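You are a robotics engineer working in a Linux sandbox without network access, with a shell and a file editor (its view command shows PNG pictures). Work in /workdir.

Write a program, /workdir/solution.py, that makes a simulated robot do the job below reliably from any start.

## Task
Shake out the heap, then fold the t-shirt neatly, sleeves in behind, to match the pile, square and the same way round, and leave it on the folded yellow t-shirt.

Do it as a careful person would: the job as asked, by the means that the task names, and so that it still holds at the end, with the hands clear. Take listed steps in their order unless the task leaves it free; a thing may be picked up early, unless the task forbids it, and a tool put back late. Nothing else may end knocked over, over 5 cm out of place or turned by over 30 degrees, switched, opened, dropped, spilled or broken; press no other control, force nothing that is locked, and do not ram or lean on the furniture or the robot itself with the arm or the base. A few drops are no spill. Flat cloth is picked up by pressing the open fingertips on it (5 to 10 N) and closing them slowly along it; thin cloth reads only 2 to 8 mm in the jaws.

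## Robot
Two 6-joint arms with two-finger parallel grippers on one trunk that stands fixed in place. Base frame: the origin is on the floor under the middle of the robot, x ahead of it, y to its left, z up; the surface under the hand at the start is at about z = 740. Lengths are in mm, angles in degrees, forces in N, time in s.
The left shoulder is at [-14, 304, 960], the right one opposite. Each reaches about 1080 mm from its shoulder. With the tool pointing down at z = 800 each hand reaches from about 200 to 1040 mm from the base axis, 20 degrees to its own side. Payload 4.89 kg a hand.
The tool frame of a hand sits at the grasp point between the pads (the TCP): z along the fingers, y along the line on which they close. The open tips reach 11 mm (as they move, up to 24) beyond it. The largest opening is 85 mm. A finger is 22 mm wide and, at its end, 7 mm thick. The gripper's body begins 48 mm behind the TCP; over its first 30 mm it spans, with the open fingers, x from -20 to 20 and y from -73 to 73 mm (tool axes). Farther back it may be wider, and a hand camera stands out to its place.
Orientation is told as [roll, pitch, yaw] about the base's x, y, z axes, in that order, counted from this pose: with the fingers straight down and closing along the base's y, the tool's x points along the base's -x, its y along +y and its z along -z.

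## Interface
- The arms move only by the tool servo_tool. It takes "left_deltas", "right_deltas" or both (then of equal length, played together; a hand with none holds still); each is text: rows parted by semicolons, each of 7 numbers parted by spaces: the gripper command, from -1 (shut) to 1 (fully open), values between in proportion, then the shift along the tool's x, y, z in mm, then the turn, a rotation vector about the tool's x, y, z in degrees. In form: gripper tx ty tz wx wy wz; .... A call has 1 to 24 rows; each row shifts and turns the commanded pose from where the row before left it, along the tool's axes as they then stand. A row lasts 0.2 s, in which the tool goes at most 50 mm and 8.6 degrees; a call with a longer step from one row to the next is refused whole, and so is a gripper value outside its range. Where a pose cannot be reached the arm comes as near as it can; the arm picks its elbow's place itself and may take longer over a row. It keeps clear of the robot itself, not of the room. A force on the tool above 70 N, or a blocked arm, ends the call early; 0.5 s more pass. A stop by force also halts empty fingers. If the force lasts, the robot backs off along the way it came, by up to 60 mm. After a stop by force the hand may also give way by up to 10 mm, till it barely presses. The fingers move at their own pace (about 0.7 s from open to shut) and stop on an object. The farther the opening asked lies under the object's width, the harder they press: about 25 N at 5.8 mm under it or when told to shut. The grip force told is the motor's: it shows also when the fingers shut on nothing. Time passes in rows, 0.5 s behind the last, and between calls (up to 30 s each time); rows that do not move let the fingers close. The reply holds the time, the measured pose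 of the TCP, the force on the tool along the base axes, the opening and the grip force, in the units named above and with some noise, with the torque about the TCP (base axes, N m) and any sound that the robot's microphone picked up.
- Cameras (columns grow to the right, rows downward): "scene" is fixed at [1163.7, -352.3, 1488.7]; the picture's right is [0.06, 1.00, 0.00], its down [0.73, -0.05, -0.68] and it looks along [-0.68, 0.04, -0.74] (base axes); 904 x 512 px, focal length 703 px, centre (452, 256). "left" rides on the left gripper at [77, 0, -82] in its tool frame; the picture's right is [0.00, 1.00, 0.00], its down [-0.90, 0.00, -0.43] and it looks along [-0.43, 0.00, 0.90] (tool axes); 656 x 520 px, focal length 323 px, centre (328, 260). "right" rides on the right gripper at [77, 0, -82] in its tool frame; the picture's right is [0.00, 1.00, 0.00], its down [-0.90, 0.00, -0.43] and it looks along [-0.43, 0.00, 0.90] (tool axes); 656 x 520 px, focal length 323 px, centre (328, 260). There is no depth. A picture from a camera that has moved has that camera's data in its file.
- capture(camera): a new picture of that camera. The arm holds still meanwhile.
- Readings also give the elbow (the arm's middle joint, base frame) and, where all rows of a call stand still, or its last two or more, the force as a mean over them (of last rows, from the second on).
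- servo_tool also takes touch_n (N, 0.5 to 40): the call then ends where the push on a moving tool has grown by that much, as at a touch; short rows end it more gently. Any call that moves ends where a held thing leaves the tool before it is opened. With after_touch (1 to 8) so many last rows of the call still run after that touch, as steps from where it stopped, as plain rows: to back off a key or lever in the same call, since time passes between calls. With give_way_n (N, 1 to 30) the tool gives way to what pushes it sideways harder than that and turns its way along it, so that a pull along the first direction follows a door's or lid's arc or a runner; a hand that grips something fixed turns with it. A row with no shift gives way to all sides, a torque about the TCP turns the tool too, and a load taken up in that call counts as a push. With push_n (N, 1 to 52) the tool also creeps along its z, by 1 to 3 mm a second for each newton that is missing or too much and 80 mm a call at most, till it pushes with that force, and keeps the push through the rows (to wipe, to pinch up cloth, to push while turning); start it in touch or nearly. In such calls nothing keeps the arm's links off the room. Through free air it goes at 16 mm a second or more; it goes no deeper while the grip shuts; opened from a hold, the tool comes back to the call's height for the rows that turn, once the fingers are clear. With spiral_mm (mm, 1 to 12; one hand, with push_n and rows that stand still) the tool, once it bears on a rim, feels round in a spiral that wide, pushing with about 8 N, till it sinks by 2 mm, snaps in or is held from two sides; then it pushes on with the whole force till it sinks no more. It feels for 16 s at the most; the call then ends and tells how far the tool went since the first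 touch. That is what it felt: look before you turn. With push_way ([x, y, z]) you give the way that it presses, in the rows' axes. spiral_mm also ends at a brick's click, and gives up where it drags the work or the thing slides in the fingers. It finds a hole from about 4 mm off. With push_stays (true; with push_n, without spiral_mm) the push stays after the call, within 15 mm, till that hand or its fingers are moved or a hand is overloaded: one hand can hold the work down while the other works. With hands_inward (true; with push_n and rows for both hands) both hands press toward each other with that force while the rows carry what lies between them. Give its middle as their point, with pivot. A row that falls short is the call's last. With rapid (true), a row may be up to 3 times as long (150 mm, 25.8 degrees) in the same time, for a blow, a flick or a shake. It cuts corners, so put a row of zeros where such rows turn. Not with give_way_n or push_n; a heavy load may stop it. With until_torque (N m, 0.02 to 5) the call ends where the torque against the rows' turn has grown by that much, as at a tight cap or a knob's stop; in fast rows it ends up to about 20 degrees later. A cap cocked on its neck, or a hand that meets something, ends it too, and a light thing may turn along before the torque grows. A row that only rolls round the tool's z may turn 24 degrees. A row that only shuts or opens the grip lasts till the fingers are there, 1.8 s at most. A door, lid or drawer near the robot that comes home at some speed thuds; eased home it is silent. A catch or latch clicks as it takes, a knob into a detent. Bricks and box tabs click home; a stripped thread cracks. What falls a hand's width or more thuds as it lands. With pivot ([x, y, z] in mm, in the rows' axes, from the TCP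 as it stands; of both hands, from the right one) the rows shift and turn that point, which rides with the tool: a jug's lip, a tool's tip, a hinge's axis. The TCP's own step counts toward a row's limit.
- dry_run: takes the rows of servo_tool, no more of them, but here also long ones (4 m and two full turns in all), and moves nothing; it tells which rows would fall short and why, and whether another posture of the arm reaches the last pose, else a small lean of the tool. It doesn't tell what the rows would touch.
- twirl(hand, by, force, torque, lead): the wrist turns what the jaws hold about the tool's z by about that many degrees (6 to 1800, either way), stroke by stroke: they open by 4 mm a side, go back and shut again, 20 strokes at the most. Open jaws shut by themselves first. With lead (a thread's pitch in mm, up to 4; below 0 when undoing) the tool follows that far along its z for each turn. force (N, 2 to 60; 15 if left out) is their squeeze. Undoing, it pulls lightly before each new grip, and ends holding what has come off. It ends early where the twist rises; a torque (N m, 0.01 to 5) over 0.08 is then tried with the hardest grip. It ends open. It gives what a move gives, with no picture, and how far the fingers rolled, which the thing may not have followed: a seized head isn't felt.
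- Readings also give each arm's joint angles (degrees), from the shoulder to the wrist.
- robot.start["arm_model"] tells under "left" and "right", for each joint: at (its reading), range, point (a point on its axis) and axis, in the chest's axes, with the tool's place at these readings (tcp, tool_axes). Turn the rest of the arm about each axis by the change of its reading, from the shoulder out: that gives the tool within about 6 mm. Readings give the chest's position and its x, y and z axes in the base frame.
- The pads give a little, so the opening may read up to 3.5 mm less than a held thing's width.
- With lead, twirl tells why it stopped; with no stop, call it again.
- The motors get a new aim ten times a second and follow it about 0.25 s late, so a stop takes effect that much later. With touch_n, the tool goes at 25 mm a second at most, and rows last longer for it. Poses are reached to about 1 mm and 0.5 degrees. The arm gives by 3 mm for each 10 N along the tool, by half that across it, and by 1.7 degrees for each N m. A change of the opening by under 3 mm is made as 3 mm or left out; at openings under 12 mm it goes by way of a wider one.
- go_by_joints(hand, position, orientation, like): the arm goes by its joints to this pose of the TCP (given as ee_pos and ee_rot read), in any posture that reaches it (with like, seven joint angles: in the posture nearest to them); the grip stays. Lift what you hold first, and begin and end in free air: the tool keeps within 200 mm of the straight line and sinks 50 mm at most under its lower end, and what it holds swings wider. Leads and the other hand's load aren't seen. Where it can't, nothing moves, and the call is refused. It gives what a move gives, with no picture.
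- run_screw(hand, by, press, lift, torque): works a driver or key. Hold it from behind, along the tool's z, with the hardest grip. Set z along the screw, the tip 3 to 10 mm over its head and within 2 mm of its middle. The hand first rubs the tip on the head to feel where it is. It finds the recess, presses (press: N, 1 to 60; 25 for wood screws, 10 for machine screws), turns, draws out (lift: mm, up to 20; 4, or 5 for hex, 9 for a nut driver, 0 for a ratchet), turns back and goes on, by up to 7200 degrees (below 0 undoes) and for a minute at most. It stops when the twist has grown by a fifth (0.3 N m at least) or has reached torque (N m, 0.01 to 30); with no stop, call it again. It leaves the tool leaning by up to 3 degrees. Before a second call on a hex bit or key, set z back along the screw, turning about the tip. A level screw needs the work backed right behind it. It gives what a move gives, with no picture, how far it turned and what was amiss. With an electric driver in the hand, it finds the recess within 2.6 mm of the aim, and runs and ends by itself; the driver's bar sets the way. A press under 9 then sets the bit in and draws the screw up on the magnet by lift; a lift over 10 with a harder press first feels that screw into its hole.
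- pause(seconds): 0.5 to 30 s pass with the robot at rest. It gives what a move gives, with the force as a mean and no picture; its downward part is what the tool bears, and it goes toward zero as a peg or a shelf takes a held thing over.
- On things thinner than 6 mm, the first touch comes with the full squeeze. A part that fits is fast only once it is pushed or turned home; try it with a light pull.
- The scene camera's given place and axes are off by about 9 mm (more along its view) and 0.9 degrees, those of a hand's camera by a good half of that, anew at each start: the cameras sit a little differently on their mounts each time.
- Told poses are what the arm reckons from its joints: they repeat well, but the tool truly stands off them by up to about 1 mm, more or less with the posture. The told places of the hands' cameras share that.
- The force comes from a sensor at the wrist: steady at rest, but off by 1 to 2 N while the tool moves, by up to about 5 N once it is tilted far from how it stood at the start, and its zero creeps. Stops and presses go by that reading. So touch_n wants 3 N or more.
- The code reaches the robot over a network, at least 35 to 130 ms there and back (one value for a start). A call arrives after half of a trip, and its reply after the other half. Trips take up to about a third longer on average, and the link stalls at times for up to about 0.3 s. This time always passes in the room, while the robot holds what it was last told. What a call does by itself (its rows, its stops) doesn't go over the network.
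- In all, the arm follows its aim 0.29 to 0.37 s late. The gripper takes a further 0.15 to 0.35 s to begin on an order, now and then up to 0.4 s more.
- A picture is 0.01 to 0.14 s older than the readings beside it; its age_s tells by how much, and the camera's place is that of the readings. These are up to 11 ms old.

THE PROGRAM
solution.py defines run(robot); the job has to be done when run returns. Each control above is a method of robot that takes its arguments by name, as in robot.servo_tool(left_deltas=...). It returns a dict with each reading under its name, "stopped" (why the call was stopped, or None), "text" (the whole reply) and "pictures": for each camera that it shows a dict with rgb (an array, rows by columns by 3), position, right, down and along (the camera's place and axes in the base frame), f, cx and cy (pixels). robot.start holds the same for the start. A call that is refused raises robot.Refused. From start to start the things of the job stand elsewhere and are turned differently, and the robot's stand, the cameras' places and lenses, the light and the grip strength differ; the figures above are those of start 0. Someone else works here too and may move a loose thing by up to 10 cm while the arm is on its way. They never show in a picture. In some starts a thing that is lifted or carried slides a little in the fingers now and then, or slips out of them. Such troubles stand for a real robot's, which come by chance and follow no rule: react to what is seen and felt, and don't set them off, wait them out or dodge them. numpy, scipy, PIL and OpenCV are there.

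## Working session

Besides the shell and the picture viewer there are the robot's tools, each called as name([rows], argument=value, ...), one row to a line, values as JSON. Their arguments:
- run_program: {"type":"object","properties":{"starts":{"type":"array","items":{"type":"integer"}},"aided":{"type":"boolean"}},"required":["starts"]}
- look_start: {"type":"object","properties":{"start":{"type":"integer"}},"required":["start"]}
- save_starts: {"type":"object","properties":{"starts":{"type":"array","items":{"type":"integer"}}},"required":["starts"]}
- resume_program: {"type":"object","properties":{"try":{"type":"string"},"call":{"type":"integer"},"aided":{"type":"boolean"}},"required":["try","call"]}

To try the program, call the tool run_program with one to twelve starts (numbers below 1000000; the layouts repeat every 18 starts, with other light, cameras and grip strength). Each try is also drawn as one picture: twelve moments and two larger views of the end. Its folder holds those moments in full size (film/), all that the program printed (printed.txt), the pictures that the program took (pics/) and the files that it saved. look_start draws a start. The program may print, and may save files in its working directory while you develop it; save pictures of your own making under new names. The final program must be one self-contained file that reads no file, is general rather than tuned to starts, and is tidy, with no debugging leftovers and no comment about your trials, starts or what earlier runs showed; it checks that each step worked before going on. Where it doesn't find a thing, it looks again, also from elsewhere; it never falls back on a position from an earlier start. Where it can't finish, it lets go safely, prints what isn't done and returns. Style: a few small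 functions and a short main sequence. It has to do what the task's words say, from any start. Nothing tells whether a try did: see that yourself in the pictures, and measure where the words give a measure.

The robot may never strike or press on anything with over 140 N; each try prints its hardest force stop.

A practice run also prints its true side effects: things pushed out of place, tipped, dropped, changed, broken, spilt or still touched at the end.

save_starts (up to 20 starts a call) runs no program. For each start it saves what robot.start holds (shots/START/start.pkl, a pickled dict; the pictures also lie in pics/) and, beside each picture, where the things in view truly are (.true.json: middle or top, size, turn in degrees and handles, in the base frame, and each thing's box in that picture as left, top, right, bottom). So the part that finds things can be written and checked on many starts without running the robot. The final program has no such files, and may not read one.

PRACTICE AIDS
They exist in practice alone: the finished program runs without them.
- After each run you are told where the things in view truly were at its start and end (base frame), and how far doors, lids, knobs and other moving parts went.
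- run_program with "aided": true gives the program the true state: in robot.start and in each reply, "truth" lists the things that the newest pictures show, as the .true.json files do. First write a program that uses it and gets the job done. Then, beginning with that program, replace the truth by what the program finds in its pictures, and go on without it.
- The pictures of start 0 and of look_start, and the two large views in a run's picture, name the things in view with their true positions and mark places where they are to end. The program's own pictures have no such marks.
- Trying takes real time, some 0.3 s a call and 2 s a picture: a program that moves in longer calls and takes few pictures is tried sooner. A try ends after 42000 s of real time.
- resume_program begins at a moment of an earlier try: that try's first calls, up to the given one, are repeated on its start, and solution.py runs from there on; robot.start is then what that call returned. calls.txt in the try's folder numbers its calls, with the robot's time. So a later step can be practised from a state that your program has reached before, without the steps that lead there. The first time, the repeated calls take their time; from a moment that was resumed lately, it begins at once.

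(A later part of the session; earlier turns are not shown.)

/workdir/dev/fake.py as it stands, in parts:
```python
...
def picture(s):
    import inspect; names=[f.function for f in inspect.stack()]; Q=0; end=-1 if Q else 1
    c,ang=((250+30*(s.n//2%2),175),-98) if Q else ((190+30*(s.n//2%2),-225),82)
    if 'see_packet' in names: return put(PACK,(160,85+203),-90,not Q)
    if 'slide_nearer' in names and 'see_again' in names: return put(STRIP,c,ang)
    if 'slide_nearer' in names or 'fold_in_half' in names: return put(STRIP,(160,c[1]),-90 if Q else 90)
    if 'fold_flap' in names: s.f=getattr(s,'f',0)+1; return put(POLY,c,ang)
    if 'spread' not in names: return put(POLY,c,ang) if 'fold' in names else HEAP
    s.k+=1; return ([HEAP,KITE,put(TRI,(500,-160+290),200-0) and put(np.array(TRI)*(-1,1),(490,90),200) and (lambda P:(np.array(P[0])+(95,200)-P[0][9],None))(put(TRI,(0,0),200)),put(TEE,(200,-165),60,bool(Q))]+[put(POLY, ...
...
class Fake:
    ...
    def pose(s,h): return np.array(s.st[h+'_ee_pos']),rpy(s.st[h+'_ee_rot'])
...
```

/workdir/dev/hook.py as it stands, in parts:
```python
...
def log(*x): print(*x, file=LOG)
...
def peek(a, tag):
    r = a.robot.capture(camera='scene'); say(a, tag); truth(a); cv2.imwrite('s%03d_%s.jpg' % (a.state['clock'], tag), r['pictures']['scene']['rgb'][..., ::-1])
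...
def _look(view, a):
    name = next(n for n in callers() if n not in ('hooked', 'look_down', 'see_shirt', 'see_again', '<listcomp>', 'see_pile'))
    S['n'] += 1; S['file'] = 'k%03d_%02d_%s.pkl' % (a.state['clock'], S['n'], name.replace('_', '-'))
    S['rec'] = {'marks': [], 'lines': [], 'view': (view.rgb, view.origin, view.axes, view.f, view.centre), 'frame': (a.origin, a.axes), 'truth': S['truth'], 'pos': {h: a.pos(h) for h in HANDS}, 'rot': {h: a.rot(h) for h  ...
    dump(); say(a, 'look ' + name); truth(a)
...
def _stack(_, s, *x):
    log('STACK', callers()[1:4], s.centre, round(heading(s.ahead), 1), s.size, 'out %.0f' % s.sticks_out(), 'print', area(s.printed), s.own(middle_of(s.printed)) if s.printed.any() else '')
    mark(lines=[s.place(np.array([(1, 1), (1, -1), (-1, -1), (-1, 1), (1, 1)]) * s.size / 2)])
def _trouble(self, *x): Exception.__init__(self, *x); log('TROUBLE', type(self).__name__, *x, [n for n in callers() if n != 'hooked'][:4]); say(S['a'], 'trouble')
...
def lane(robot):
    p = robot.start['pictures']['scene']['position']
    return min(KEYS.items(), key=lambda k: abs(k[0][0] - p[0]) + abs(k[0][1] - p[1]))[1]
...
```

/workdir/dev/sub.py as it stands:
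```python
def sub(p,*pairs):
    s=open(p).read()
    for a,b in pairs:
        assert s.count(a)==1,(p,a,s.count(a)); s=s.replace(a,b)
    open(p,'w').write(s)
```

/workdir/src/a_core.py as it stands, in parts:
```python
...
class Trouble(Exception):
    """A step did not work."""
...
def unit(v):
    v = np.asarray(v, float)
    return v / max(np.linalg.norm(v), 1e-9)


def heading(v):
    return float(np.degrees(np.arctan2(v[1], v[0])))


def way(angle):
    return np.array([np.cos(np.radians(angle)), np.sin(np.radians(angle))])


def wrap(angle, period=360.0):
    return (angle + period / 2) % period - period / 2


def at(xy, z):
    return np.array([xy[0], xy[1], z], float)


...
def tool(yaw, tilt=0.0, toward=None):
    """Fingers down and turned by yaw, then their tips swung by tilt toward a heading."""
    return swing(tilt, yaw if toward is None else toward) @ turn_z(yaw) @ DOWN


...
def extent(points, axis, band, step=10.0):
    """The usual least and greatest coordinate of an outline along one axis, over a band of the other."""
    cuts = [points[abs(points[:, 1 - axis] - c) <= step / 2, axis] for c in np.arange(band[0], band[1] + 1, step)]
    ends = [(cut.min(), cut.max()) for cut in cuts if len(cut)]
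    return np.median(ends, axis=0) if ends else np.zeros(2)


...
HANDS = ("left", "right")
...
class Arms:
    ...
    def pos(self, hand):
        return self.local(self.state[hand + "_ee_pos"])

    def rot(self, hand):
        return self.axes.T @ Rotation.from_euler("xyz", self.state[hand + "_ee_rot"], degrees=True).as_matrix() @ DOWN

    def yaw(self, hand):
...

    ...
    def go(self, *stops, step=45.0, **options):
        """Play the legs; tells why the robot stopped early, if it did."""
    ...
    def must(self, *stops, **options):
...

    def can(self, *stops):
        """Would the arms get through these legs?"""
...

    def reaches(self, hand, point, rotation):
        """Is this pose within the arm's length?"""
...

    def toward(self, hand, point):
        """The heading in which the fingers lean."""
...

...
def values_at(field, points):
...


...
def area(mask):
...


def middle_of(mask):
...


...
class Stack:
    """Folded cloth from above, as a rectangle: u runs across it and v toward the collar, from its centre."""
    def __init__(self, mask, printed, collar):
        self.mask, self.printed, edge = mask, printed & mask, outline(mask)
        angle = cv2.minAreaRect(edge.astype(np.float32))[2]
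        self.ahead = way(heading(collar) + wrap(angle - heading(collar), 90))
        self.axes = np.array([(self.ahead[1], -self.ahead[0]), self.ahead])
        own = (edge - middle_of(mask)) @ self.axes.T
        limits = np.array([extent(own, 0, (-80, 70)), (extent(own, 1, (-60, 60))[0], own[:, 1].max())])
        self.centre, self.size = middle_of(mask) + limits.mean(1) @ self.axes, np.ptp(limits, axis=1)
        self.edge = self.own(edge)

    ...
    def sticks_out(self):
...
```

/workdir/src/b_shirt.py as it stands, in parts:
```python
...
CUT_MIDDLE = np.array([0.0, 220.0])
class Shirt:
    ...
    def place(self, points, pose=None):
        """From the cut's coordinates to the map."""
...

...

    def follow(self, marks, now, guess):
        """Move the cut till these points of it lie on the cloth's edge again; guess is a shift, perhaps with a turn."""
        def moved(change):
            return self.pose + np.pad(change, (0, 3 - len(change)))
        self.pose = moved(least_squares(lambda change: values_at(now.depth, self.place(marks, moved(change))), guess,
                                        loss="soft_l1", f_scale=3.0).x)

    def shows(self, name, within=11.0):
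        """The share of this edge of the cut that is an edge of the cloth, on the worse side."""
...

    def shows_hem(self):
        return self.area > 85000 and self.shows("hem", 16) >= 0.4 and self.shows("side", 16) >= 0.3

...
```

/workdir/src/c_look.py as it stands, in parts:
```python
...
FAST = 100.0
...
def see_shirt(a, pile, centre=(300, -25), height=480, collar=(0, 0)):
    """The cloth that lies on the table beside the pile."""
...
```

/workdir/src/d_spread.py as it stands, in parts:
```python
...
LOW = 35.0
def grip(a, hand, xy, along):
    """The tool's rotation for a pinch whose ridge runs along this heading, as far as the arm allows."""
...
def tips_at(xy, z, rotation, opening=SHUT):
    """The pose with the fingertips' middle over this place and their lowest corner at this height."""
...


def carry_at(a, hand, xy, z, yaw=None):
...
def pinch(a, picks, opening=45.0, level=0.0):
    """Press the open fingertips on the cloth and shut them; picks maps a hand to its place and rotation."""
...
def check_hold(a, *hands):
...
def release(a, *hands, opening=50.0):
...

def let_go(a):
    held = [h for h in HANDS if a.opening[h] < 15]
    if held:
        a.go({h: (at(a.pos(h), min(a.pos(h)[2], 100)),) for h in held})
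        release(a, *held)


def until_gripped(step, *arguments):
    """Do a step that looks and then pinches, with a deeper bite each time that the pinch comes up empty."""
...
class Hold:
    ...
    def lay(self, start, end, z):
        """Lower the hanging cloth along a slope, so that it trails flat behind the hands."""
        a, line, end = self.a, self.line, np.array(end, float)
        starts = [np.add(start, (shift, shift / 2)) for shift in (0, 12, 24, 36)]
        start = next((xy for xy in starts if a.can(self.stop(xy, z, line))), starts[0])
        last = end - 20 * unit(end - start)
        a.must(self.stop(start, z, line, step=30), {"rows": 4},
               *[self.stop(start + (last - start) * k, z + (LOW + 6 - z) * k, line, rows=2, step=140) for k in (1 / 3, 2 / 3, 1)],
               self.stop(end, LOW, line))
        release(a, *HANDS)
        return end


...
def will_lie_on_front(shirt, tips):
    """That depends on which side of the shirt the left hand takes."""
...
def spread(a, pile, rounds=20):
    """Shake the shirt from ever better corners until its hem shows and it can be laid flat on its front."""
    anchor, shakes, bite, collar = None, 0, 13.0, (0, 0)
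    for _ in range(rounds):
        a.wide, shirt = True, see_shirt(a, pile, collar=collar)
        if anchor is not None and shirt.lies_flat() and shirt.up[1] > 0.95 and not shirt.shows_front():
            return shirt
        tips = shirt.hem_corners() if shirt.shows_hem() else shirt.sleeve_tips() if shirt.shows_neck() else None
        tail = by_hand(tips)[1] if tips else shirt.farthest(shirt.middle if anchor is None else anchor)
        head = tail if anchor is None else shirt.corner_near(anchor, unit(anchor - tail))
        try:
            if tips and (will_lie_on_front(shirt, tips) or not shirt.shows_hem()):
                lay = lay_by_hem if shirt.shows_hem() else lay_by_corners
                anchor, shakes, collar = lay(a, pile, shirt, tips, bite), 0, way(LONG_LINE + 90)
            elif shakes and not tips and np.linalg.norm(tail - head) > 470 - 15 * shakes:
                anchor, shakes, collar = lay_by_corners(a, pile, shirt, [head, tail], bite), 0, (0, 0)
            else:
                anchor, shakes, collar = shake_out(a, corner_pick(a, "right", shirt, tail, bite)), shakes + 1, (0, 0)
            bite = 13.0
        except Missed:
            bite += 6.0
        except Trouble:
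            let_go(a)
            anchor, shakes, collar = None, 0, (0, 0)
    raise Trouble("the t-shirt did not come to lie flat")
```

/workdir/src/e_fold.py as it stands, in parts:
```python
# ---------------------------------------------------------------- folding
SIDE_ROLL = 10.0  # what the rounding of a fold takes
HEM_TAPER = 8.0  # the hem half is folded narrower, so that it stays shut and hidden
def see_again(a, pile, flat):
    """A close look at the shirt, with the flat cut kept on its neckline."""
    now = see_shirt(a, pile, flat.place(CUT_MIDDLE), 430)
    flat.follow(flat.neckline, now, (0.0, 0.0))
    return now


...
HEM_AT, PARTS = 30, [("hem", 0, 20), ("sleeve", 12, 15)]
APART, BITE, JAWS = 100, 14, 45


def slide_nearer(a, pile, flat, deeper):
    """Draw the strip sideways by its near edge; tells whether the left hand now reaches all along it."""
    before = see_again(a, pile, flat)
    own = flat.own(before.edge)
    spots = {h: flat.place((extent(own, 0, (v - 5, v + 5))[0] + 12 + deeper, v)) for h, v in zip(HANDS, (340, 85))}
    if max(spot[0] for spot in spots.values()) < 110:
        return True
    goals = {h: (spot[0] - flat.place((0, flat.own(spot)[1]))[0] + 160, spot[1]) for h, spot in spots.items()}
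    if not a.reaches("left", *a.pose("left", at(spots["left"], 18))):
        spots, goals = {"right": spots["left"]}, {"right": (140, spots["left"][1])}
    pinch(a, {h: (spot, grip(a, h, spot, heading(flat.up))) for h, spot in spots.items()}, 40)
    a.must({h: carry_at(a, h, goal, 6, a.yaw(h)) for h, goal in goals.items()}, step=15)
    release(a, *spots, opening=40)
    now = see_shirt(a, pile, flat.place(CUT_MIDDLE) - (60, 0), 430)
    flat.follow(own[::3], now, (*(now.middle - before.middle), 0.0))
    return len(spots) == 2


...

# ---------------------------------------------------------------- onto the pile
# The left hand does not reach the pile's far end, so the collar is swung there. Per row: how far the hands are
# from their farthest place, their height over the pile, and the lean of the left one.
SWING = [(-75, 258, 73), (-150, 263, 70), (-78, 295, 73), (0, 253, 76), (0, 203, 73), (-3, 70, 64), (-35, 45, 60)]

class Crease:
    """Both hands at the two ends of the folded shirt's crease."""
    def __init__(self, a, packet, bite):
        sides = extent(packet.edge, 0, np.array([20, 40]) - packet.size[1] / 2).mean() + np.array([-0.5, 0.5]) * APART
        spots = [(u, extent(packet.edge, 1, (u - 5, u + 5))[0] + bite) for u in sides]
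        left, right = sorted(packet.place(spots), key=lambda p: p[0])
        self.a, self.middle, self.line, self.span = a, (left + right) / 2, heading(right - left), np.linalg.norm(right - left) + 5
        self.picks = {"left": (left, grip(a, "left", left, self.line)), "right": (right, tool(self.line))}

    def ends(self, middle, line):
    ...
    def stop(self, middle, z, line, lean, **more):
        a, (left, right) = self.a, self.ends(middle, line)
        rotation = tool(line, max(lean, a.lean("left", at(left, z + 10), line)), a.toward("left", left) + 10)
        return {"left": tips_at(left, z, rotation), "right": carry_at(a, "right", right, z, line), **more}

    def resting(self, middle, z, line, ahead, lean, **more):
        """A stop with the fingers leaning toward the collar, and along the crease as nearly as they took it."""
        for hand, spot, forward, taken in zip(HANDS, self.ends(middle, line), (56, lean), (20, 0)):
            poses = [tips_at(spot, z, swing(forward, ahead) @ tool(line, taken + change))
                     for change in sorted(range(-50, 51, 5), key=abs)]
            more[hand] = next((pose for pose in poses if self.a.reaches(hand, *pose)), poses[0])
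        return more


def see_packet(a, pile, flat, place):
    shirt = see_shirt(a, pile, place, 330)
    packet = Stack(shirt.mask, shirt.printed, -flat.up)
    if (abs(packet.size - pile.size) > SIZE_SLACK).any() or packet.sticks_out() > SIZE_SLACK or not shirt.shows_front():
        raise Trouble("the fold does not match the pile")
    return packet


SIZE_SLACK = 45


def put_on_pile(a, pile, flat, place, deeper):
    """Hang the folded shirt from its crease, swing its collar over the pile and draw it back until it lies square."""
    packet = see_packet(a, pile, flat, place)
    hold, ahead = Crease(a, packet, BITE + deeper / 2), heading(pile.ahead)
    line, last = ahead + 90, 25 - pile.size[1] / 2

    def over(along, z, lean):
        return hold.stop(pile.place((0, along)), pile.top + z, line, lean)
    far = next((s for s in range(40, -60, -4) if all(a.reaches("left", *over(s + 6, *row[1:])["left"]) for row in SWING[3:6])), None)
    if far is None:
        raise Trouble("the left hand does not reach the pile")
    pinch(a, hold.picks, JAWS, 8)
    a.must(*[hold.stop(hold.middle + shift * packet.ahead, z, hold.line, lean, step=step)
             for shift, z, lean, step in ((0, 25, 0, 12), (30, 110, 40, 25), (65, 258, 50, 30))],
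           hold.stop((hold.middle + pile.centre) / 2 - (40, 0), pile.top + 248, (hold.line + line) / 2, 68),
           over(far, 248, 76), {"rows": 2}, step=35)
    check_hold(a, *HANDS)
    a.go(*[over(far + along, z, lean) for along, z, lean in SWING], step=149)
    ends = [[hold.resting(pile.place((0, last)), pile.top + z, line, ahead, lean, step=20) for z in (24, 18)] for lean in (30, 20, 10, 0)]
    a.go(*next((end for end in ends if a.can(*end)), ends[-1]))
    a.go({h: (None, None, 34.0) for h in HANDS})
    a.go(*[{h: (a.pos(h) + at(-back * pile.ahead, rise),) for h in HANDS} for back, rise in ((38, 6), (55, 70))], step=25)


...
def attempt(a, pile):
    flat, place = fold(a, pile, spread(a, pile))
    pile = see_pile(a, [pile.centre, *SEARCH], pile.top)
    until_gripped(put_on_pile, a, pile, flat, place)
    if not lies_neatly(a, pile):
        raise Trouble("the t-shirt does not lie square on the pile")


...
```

View /workdir/dev/v.png

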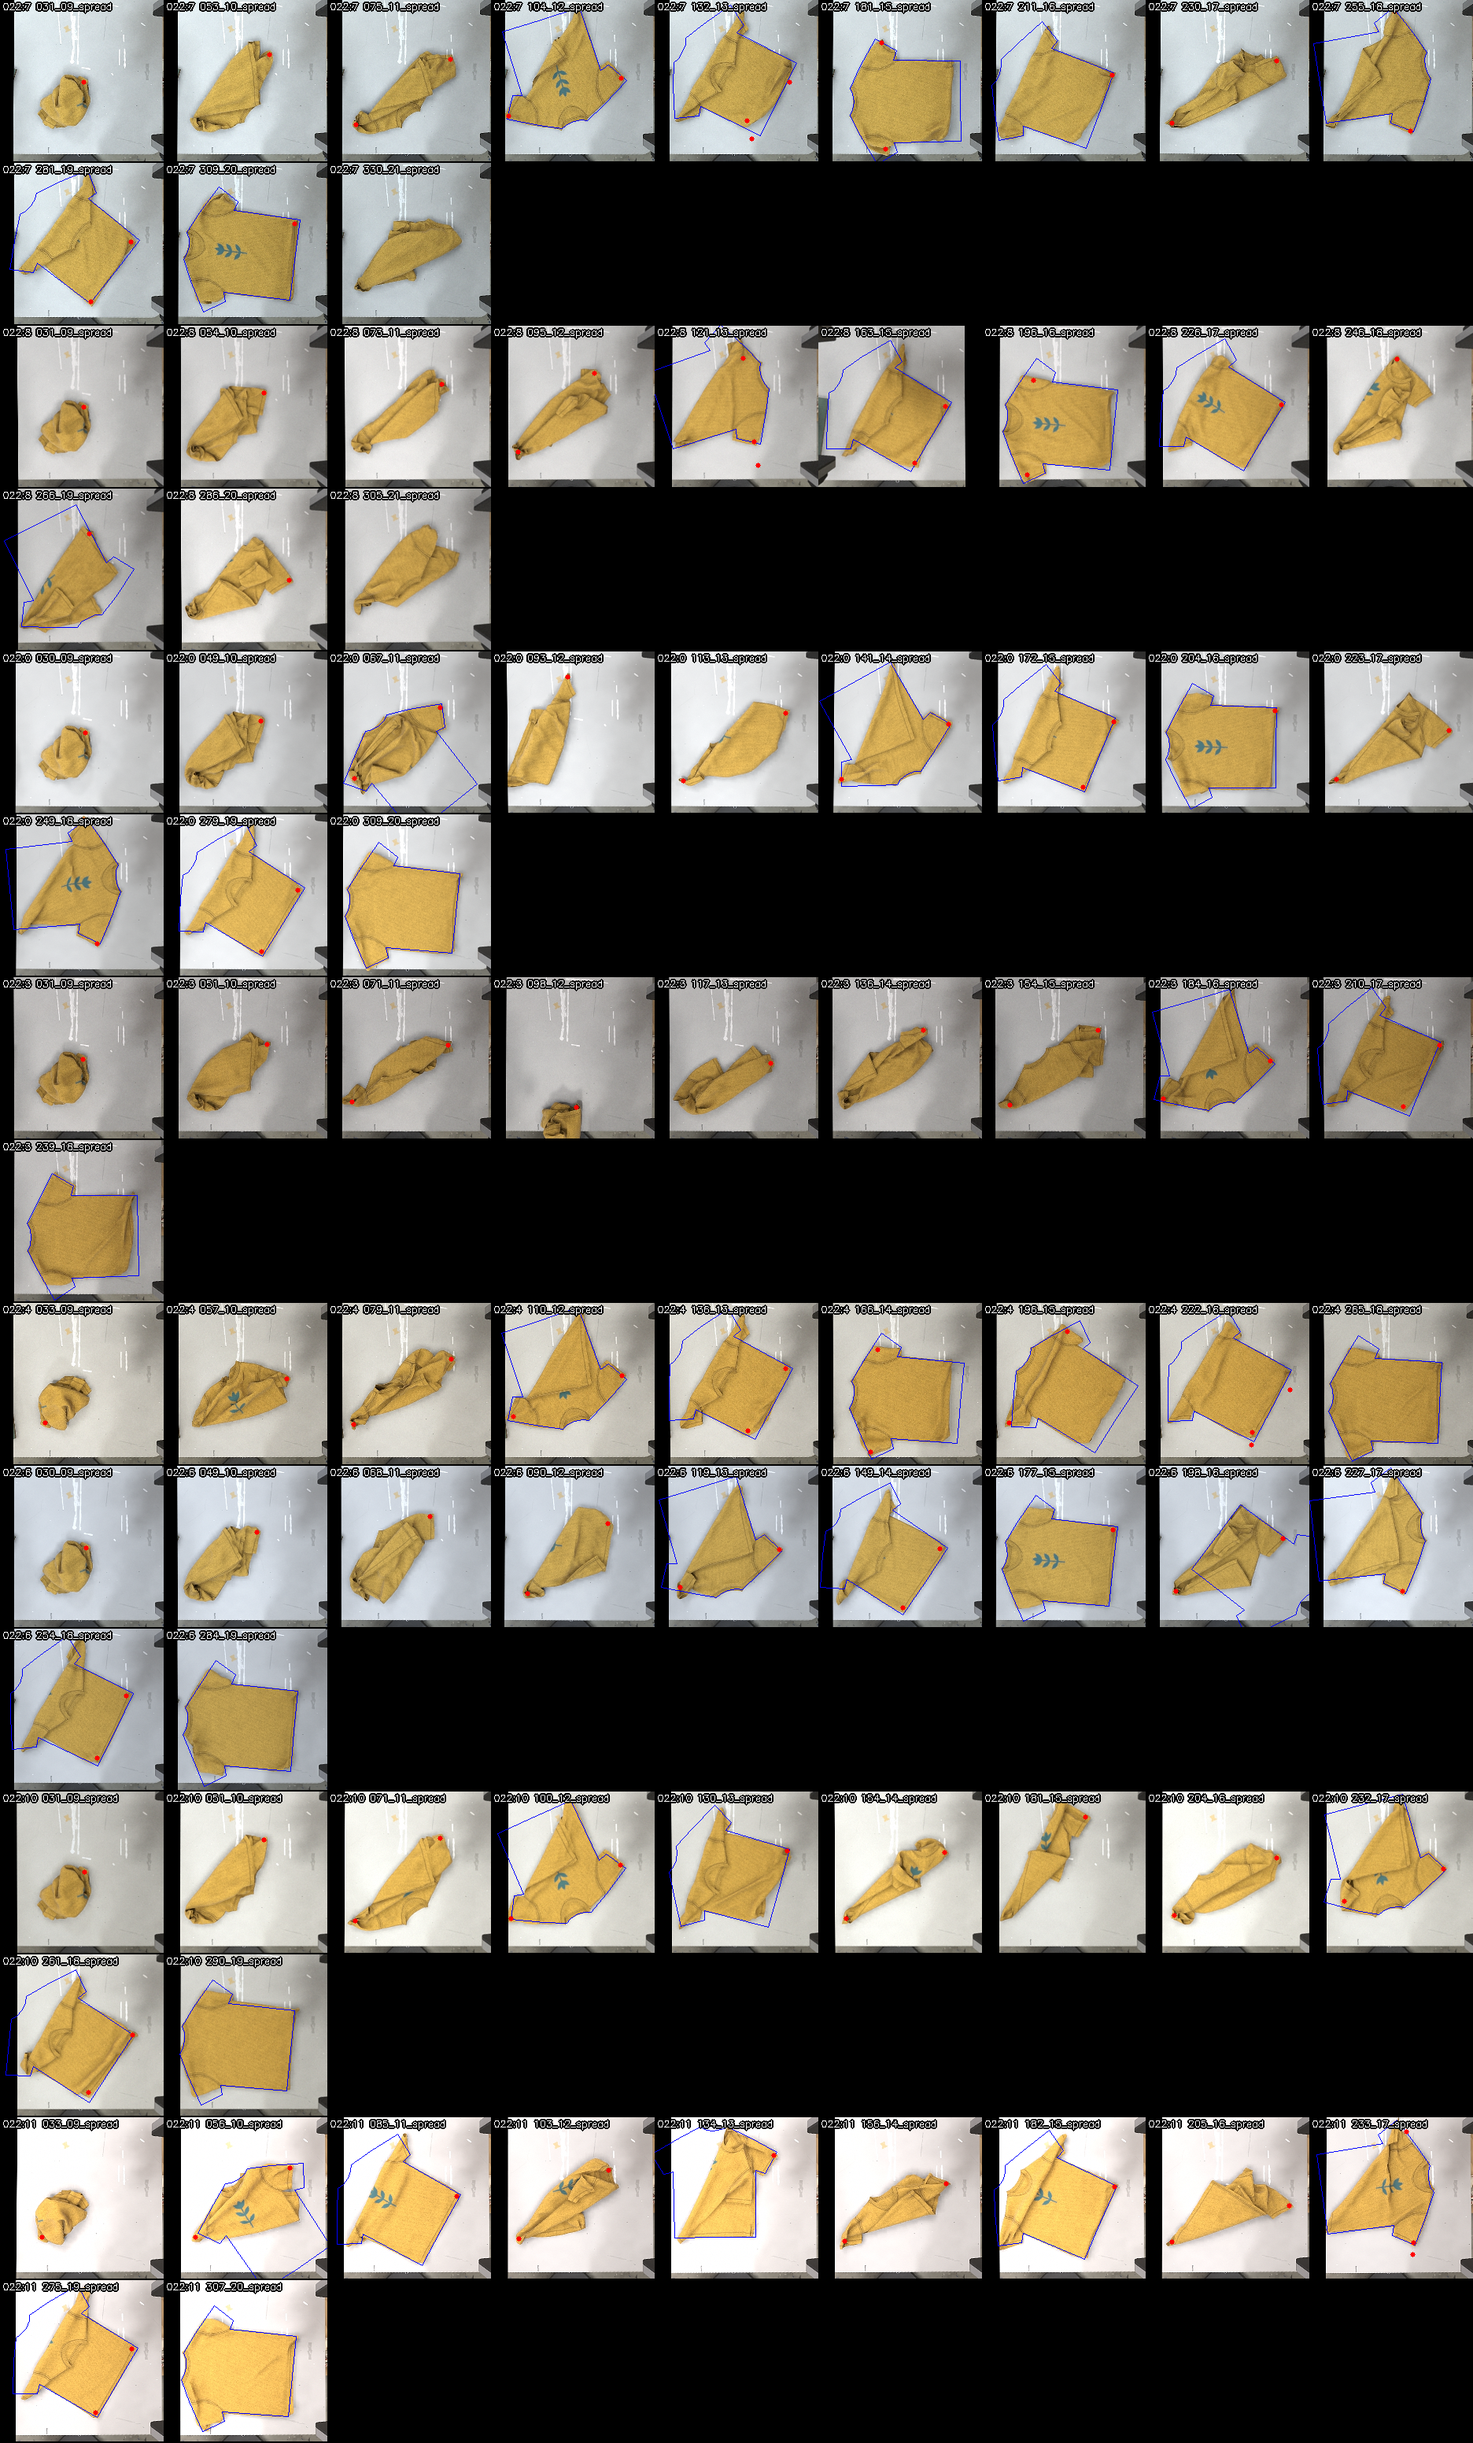

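```bash
cd /workdir && cp -r src /tmp/src022 && python3 - <<'EOF'
exec(open('dev/sub.py').read())
s=open('src/a_core.py').read()
i,j=s.index('        angle = cv2.minAreaRect'),s.index('        limits = np.array')
s=s[:i]+'''        angle = heading(collar) + wrap(cv2.minAreaRect(edge.astype(np.float32))[2] - heading(collar), 90)
        for _ in range(2):
            self.ahead, self.axes = way(angle), np.array([way(angle - 90), way(angle)])
            own = (edge - middle_of(mask)) @ self.axes.T
            span = np.ptp(own[:, 1]) / 4
            near, far = (extent(own, 0, (v - 20, v + 20)).mean() for v in (-span, span))
            angle -= heading((2 * span, far - near))
'''+s[j:]
open('src/a_core.py','w').write(s)
sub('src/b_shirt.py',('''    def follow(self, marks, now, guess):
        """Move the cut till these points of it lie on the cloth's edge again; guess is a shift, perhaps with a turn."""
        def moved(change):
            return self.pose + np.pad(change, (0, 3 - len(change)))
        self.pose = moved(least_squares(lambda change: values_at(now.depth, self.place(marks, moved(change))), guess,
                                        loss="soft_l1", f_scale=3.0).x)
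''','''    def follow(self, now):
        """Shift the cut till its neckline lies on the edge of the cloth as it is now."""
        self.pose[:2] += least_squares(lambda shift: values_at(now.depth, self.place(self.neckline) + shift), (0.0, 0.0),
                                       loss="soft_l1", f_scale=3.0).x
'''),
('''        return self.area > 85000 and self.shows("hem", 16) >= 0.4 and self.shows("side", 16) >= 0.3''',
'''        hem, side = self.shows("hem", 16), self.shows("side", 16)
        return self.area > 85000 and side >= 0.3 and (hem >= 0.4 or side >= 0.6 and self.shows("top") < 0.3)'''))
sub('src/d_spread.py',('''        a.go({h: (at(a.pos(h), min(a.pos(h)[2], 100)),) for h in held})
''','''        inward = np.array([max(0, 130 - min(a.pos(h)[0] for h in held)), 0, 0])
        a.go({h: a.pose(h, a.pos(h) + inward, a.yaw(h)) for h in held})
        a.go({h: (at(a.pos(h), min(a.pos(h)[2], 100)),) for h in held})
'''),('''def let_go(a):
''','''def let_go(a):
    """Lower what the hands hold onto the table."""
'''),
('''        last = end - 20 * unit(end - start)
''','''        run = end - start - 20 * unit(end - start)
        drop = min(z - LOW - 6, 0.9 * np.linalg.norm(run))
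'''),
("self.stop(start + (last - start) * k, z + (LOW + 6 - z) * k, line,","self.stop(start + run * k, z - drop * k, line,"),
('''            if tips and (will_lie_on_front(shirt, tips) or not shirt.shows_hem()):''','''            if tips and (will_lie_on_front(shirt, tips) or not shirt.shows_hem() and shirt.area < 115000):'''))
s=open('src/e_fold.py').read()
i,j=s.index('def slide_nearer'),s.index('# ---------------------------------------------------------------- onto')
s=s[:i]+'''def see_folded(a, pile, collar, height):
    shirt = see_shirt(a, pile, (175, 0), height)
    return Stack(shirt.mask, shirt.printed, collar)


def slide_nearer(a, pile, deeper):
    """Draw the strip sideways by its near edge; tells whether the left hand now reaches all along it."""
    strip = see_folded(a, pile, (0, 1), 430)
    spots = {h: strip.place((extent(strip.edge, 0, (v - 5, v + 5))[0] + 12 + deeper, v)) for h, v in zip(HANDS, (115, -125))}
    if max(spot[0] for spot in spots.values()) < 110:
        return True
    goals = {h: (spot[0] - strip.place((0, strip.own(spot)[1]))[0] + 160, spot[1]) for h, spot in spots.items()}
    if not a.reaches("left", *a.pose("left", at(spots["left"], 18))):
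        spots, goals = {"right": spots["left"]}, {"right": (140, spots["left"][1])}
    pinch(a, {h: (spot, grip(a, h, spot, heading(strip.ahead))) for h, spot in spots.items()}, 40)
    a.must({h: carry_at(a, h, goal, 6, a.yaw(h)) for h, goal in goals.items()}, step=15)
    release(a, *spots, opening=40)
    return len(spots) == 2


def fold_in_half(a, pile, deeper):
    """Both hands take the shoulders, draw the strip after them and lay its collar half on its hem half."""
    strip = see_folded(a, pile, (0, 1), 430)
    sides = extent(strip.edge, 0, strip.size[1] / 2 - np.array([60, 40])) + (20, -16)
    spots = [(u, extent(strip.edge, 1, (u - 2, u + 2), 4)[1] - 14 - deeper) for u in sides]
    crease = strip.size[1] / 2 - pile.size[1] - END_ROLL
    spots, goals = strip.place(spots), strip.place([(u, 2 * crease - v) for u, v in spots])
    draw = max(70, -65 - goals[0][1])
    tops, goals = spots + (draw - 58) * strip.ahead, goals + draw * strip.ahead
    line = heading(strip.ahead) - 90
    pinch(a, {"left": (spots[0], grip(a, "left", spots[0], line)), "right": (spots[1], tool(line, -10))}, 40)
    rotation = a.rot("right")

    def stop(places, z):
        return {"left": carry_at(a, "left", places[0], z), "right": tips_at(places[1], z, rotation)}
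    a.must(stop(spots, 20), stop(spots + (tops - spots) * 0.25, 100), stop(tops, 130), step=25)
    check_hold(a, *HANDS)
    a.must(*[stop(tops + (goals - tops) * share, 20 + 145 * rise)
             for share, rise in ((0.25, 1.0), (0.5, 1.0), (0.8, 0.45), (0.96, 0.08), (1.0, 0.0))], step=30)
    release(a, *HANDS, opening=30)


def fold(a, pile, shirt):
    """Sides and sleeves onto the back, then in half."""
    a.wide, flat = False, see_shirt(a, pile, shirt.place(CUT_MIDDLE), 430)
    for side in SIDES:
        for part in PARTS:
            until_gripped(fold_flap, a, pile, flat, side, *part)
    if not any(until_gripped(slide_nearer, a, pile) for _ in range(3)):
        raise Trouble("the left hand does not reach the t-shirt")
    until_gripped(fold_in_half, a, pile)


'''+s[j:]
i,j=s.index('def see_packet'),s.index('SIZE_SLACK = 45')
s=s[:i]+'''def see_packet(a, pile):
    packet = see_folded(a, pile, (0, -1), 330)
    if (abs(packet.size - pile.size) > SIZE_SLACK).any() or packet.sticks_out() > SIZE_SLACK or area(packet.printed) < 300:
        raise Trouble("the fold does not match the pile")
    return packet


'''+s[j:]
open('src/e_fold.py','w').write(s)
sub('src/e_fold.py',("flat.follow(flat.neckline, now, (0.0, 0.0))","flat.follow(now)"),
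("SIDE_ROLL = 10.0  # what the rounding of a fold takes","SIDE_ROLL, END_ROLL = 5.0, 34.0  # what the rounding of the folds takes"),
("APART, BITE, JAWS = 100,","SIDES = (-1, 1)\nAPART, BITE, JAWS = 100,"),
("def put_on_pile(a, pile, flat, place, deeper):","def put_on_pile(a, pile, deeper):"),("packet = see_packet(a, pile, flat, place)","packet = see_packet(a, pile)"),
("    flat, place = fold(a, pile, spread(a, pile))","    fold(a, pile, spread(a, pile))"),("until_gripped(put_on_pile, a, pile, flat, place)","until_gripped(put_on_pile, a, pile)"),
('''        self.picks = {"left": (left, grip(a, "left", left, self.line)), "right": (right, tool(self.line))}
''','''        self.spots = left, right

    def take(self):
        """The left hand pinches as upright as it can, and then leans out of the right one's way."""
        a, (left, right) = self.a, self.spots
        a.must({"right": tips_at(right + 110 * way(self.line), 120, tool(self.line)), "step": FAST})
        lean = next((t for t in range(14, 50, 3) if a.reaches("left", *tips_at(left + (8, 0), 0, tool(self.line, t)))
                     and a.can({"left": tips_at(left, 0, tool(self.line, t))})), 50)
        pinch(a, {"left": (left, tool(self.line, lean))}, JAWS, 8)
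        a.must({"left": tips_at(left, 9, tool(self.line, 46))})
        try:
            pinch(a, {"right": (right, tool(self.line))}, JAWS, 8)
        except Missed:
            release(a, "left")
            raise
'''),
('''        rotation = tool(line, max(lean, a.lean("left", at(left, z + 10), line)), a.toward("left", left) + 10)
''','''        toward = a.toward("left", left) + np.clip(line - 70, 0, 15) * (line > 45) + 10 * (line <= 45)
        rotation = tool(line, max(lean, a.lean("left", at(left, z + 10), line)), toward)
'''),
("    pinch(a, hold.picks, JAWS, 8)\n","    hold.take()\n"),
("((0, 25, 0, 12), (30, 110, 40, 25), (65, 258, 50, 30))","((0, 25, 46, 12), (30, 110, 46, 25), (65, 272, 50, 30))"),
("pile.top + 248,","pile.top + 262,"),("over(far, 248, 76)","over(far, 262, 76)"),
("SWING = [(-75, 258, 73), (-150, 263, 70), (-78, 295, 73), (0, 253, 76), (0, 203, 73), (-3, 70, 64), (-35, 45, 60)]","SWING = [(-80, 272, 73), (-160, 277, 70), (-84, 308, 73), (0, 266, 76), (0, 218, 73), (-3, 86, 66), (-40, 54, 62)]"),
("pile.place((0, along))","pile.place((-4, along))"),("pile.place((0, last))","pile.place((-4, last))"),
("for z in (24, 18)]","for z in (28, 23)]"),("(None, None, 34.0)","(None, None, 24.0)"),("(56, lean), (20, 0))","(60, lean), (15, 0))"),("for lean in (30, 20, 10, 0)]","for lean in (20, 10, 0)]"))
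EOF
cat > dev/v1.py <<'EOF'
def put_one(a, pile, deeper):
    packet = see_packet(a, pile); hold = Crease(a, packet, BITE + deeper / 2); line = heading(pile.ahead) + 90; last = 25 - pile.size[1] / 2
    pinch(a, {'right': (hold.middle, tool(hold.line))}, JAWS, 8)
    st = lambda xy, z, line, **k: {'right': carry_at(a, 'right', xy, z, line), **k}
    over = lambda s, z, **k: st(pile.place((-2, s)), pile.top + z, line, **k)
    a.must(*[st(hold.middle + s * packet.ahead, z, hold.line, step=step) for s, z, step in ((0, 25, 12), (30, 110, 25), (65, 272, 30))], over(150, 250), {'rows': 2}, step=36); peek(a, 'above')
    a.go(over(150, 232), over(118, 200), over(10, 98), over(-60, 38), over(last, 22, step=15), step=45); peek(a, 'landed')
    a.go({'right': (None, None, 26.0)}); a.go({'right': (a.pos('right') + at(-25 * pile.ahead, 14),)}, {'right': (a.pos('right') + at(-50 * pile.ahead, 70),)}, step=25)
def setup(robot):
    global ATTEMPTS, HEM_AT, PARTS, APART, BITE, JAWS, SIZE_SLACK, SIDES, put_on_pile, SIDE_ROLL
    ATTEMPTS, SIZE_SLACK, n = 1, 60, lane(robot) - 6
    HEM_AT, PARTS = [(90, [("hem", 0, 5), ("sleeve", 5, 10)]), (90, [("hem", 0, 5), ("underarm", 5, 5)])][n % 2]
    SIDES = [(-1, 1), (1, -1)][n // 2 % 2]
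    k = [0, 1, 2, 0, 1, 0, 0, 1, 0, 2, 1, 2][n]; APART, BITE, JAWS = [66, 96, 100][k], 13, 45
    if k == 2: put_on_pile = put_one; SIDE_ROLL = 12
    log('VARIANT', PARTS[1][0], SIDES[0], ['66', '96', 'one'][k])
EOF
sed -i "s/'slide_nearer' in names and 'see_again' in names/'slide_nearer' in names/" dev/fake.py
sed -i "s/'look_down', 'see_shirt', 'see_again',/'look_down', 'see_shirt', 'see_again', 'see_folded',/" dev/hook.py
python3 - <<'EOF'
exec(open('/workdir/dev/sub.py').read())
sub('/workdir/dev/hook.py',("if s.printed.any() else '')\n","if s.printed.any() else '', 'W', *[extent(s.edge, 0, (v - 5, v + 5)).round().astype(int) for v in np.linspace(-1, 1, 5) * (s.size[1] / 2 - 30) - 8])\n"))
EOF
dev/b.sh dev/hook.py dev/v1.py; python3 dev/fake.py 8 9 12 13 2>&1 | tail -30; tail -30 /tmp/fk/log.txt | cut -c1-200 | grep -v TRUE
```

```text
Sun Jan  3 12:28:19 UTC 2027
== 8
== 9
== 12
== 13
pinched        #92 t=118.0 wall=23 | l [-130.  200.  260.] F[0. 0. 0.] w85.0 | r [41. 52. 22.] F[0. 0. 0.] w3.0
look slide_nearer #97 t=124.2 wall=23 | l [-130.  200.  260.] F[0. 0. 0.] w85.0 | r [175. -62. 430.] F[0. 0. 0.] w85.0
STACK ['see_folded', 'slide_nearer', 'until_gripped'] [219.6 -16. ] 81.8 [172.5 425.4] out 6 print 0.0  W [-74  75] [-79  81] [-86  87] [-88  88] [-91  92]
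pinched        #101 t=129.6 wall=23 | l [147. 115.  19.] F[0. 0. 0.] w3.0 | r [ 138. -130.   21.] F[0. 0. 0.] w3.0
look fold_in_half #106 t=134.6 wall=23 | l [-130.  200.  260.] F[0. 0. 0.] w85.0 | r [175. -62. 430.] F[0. 0. 0.] w85.0
STACK ['see_folded', 'fold_in_half', 'until_gripped'] [161.5 -15. ] 90.0 [171. 422.] out 7 print 0.0  W [-74  72] [-80  78] [-86  84] [-90  88] [-90  90]
pinched        #110 t=140.4 wall=23 | l [ 81. 175.  19.] F[0. 0. 0.] w3.0 | r [240. 173.  23.] F[0. 0. 0.] w3.0
look attempt   #116 t=151.2 wall=24 | l [-130.  200.  260.] F[0. 0. 0.] w85.0 | r [252. 337. 400.] F[0. 0. 0.] w85.0
STACK ['see_pile', 'attempt', 'keep_trying'] [251.9 398.8] 19.9 [179.5 218.2] out 1 print 956.0 [ -0.1 -45. ] W [-90  90] [-90  90] [-90  90] [-90  90] [-90  90]
look see_packet #118 t=153.0 wall=24 | l [-130.  200.  260.] F[0. 0. 0.] w85.0 | r [175. -62. 330.] F[0. 0. 0.] w85.0
STACK ['see_folded', 'see_packet', 'put_one'] [161. -24.] -90.0 [178. 224.] out 4 print 640.0 [ 0.1 42. ] W [-87  87] [-87  87] [-89  89] [-89  91] [-90  91]
pinched        #121 t=157.6 wall=24 | l [-130.  200.  260.] F[0. 0. 0.] w85.0 | r [161.  75.  24.] F[0. 0. 0.] w3.0
above          #124 t=164.8 wall=24 | l [-130.  200.  260.] F[0. 0. 0.] w85.0 | r [382. 440. 322.] F[0. 0. 0.] w3.0
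landed         #126 t=167.8 wall=24 | l [-130.  200.  260.] F[0. 0. 0.] w85.0 | r [172. 372.  96.] F[0. 0. 0.] w3.0
look lies_neatly #130 t=173.4 wall=24 | l [-130.  200.  260.] F[0. 0. 0.] w85.0 | r [252. 337. 400.] F[0. 0. 0.] w85.0
STACK ['see_pile', 'lies_neatly', 'hooked'] [251.8 398.7] 20.0 [175.  212.2] out 1 print 928.0 [ -0.2 -43.8] W [-88  87] [-88  87] [-87  88] [-87  88] [-87  87]
NEAT True
done           #131 t=173.4 wall=24 | l [-130.  200.  260.] F[0. 0. 0.] w85.0 | r [252. 337. 400.] F[0. 0. 0.] w85.0
look _neat     #133 t=174.6 wall=24 | l [-130.  200.  260.] F[0. 0. 0.] w85.0 | r [322. 267. 380.] F[0. 0. 0.] w85.0
look _neat     #135 t=175.8 wall=24 | l [-130.  200.  260.] F[0. 0. 0.] w85.0 | r [182. 407. 380.] F[0. 0. 0.] w85.0
```

```bash
cd /workdir && ls && wc -l src/*.py dev/hook.py dev/v1.py solution.py && cat dev/b.sh
```

```text
dev
pics
runs
shots
solution.py
src
start0
   307 src/a_core.py
   132 src/b_shirt.py
   118 src/c_look.py
   218 src/d_spread.py
   240 src/e_fold.py
    93 dev/hook.py
    16 dev/v1.py
  1124 solution.py
  2248 total
#!/bin/bash
cd /workdir; cat src/*.py "${@}" > solution.py; python3 -c "import ast;ast.parse(open('solution.py').read())"; date
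```

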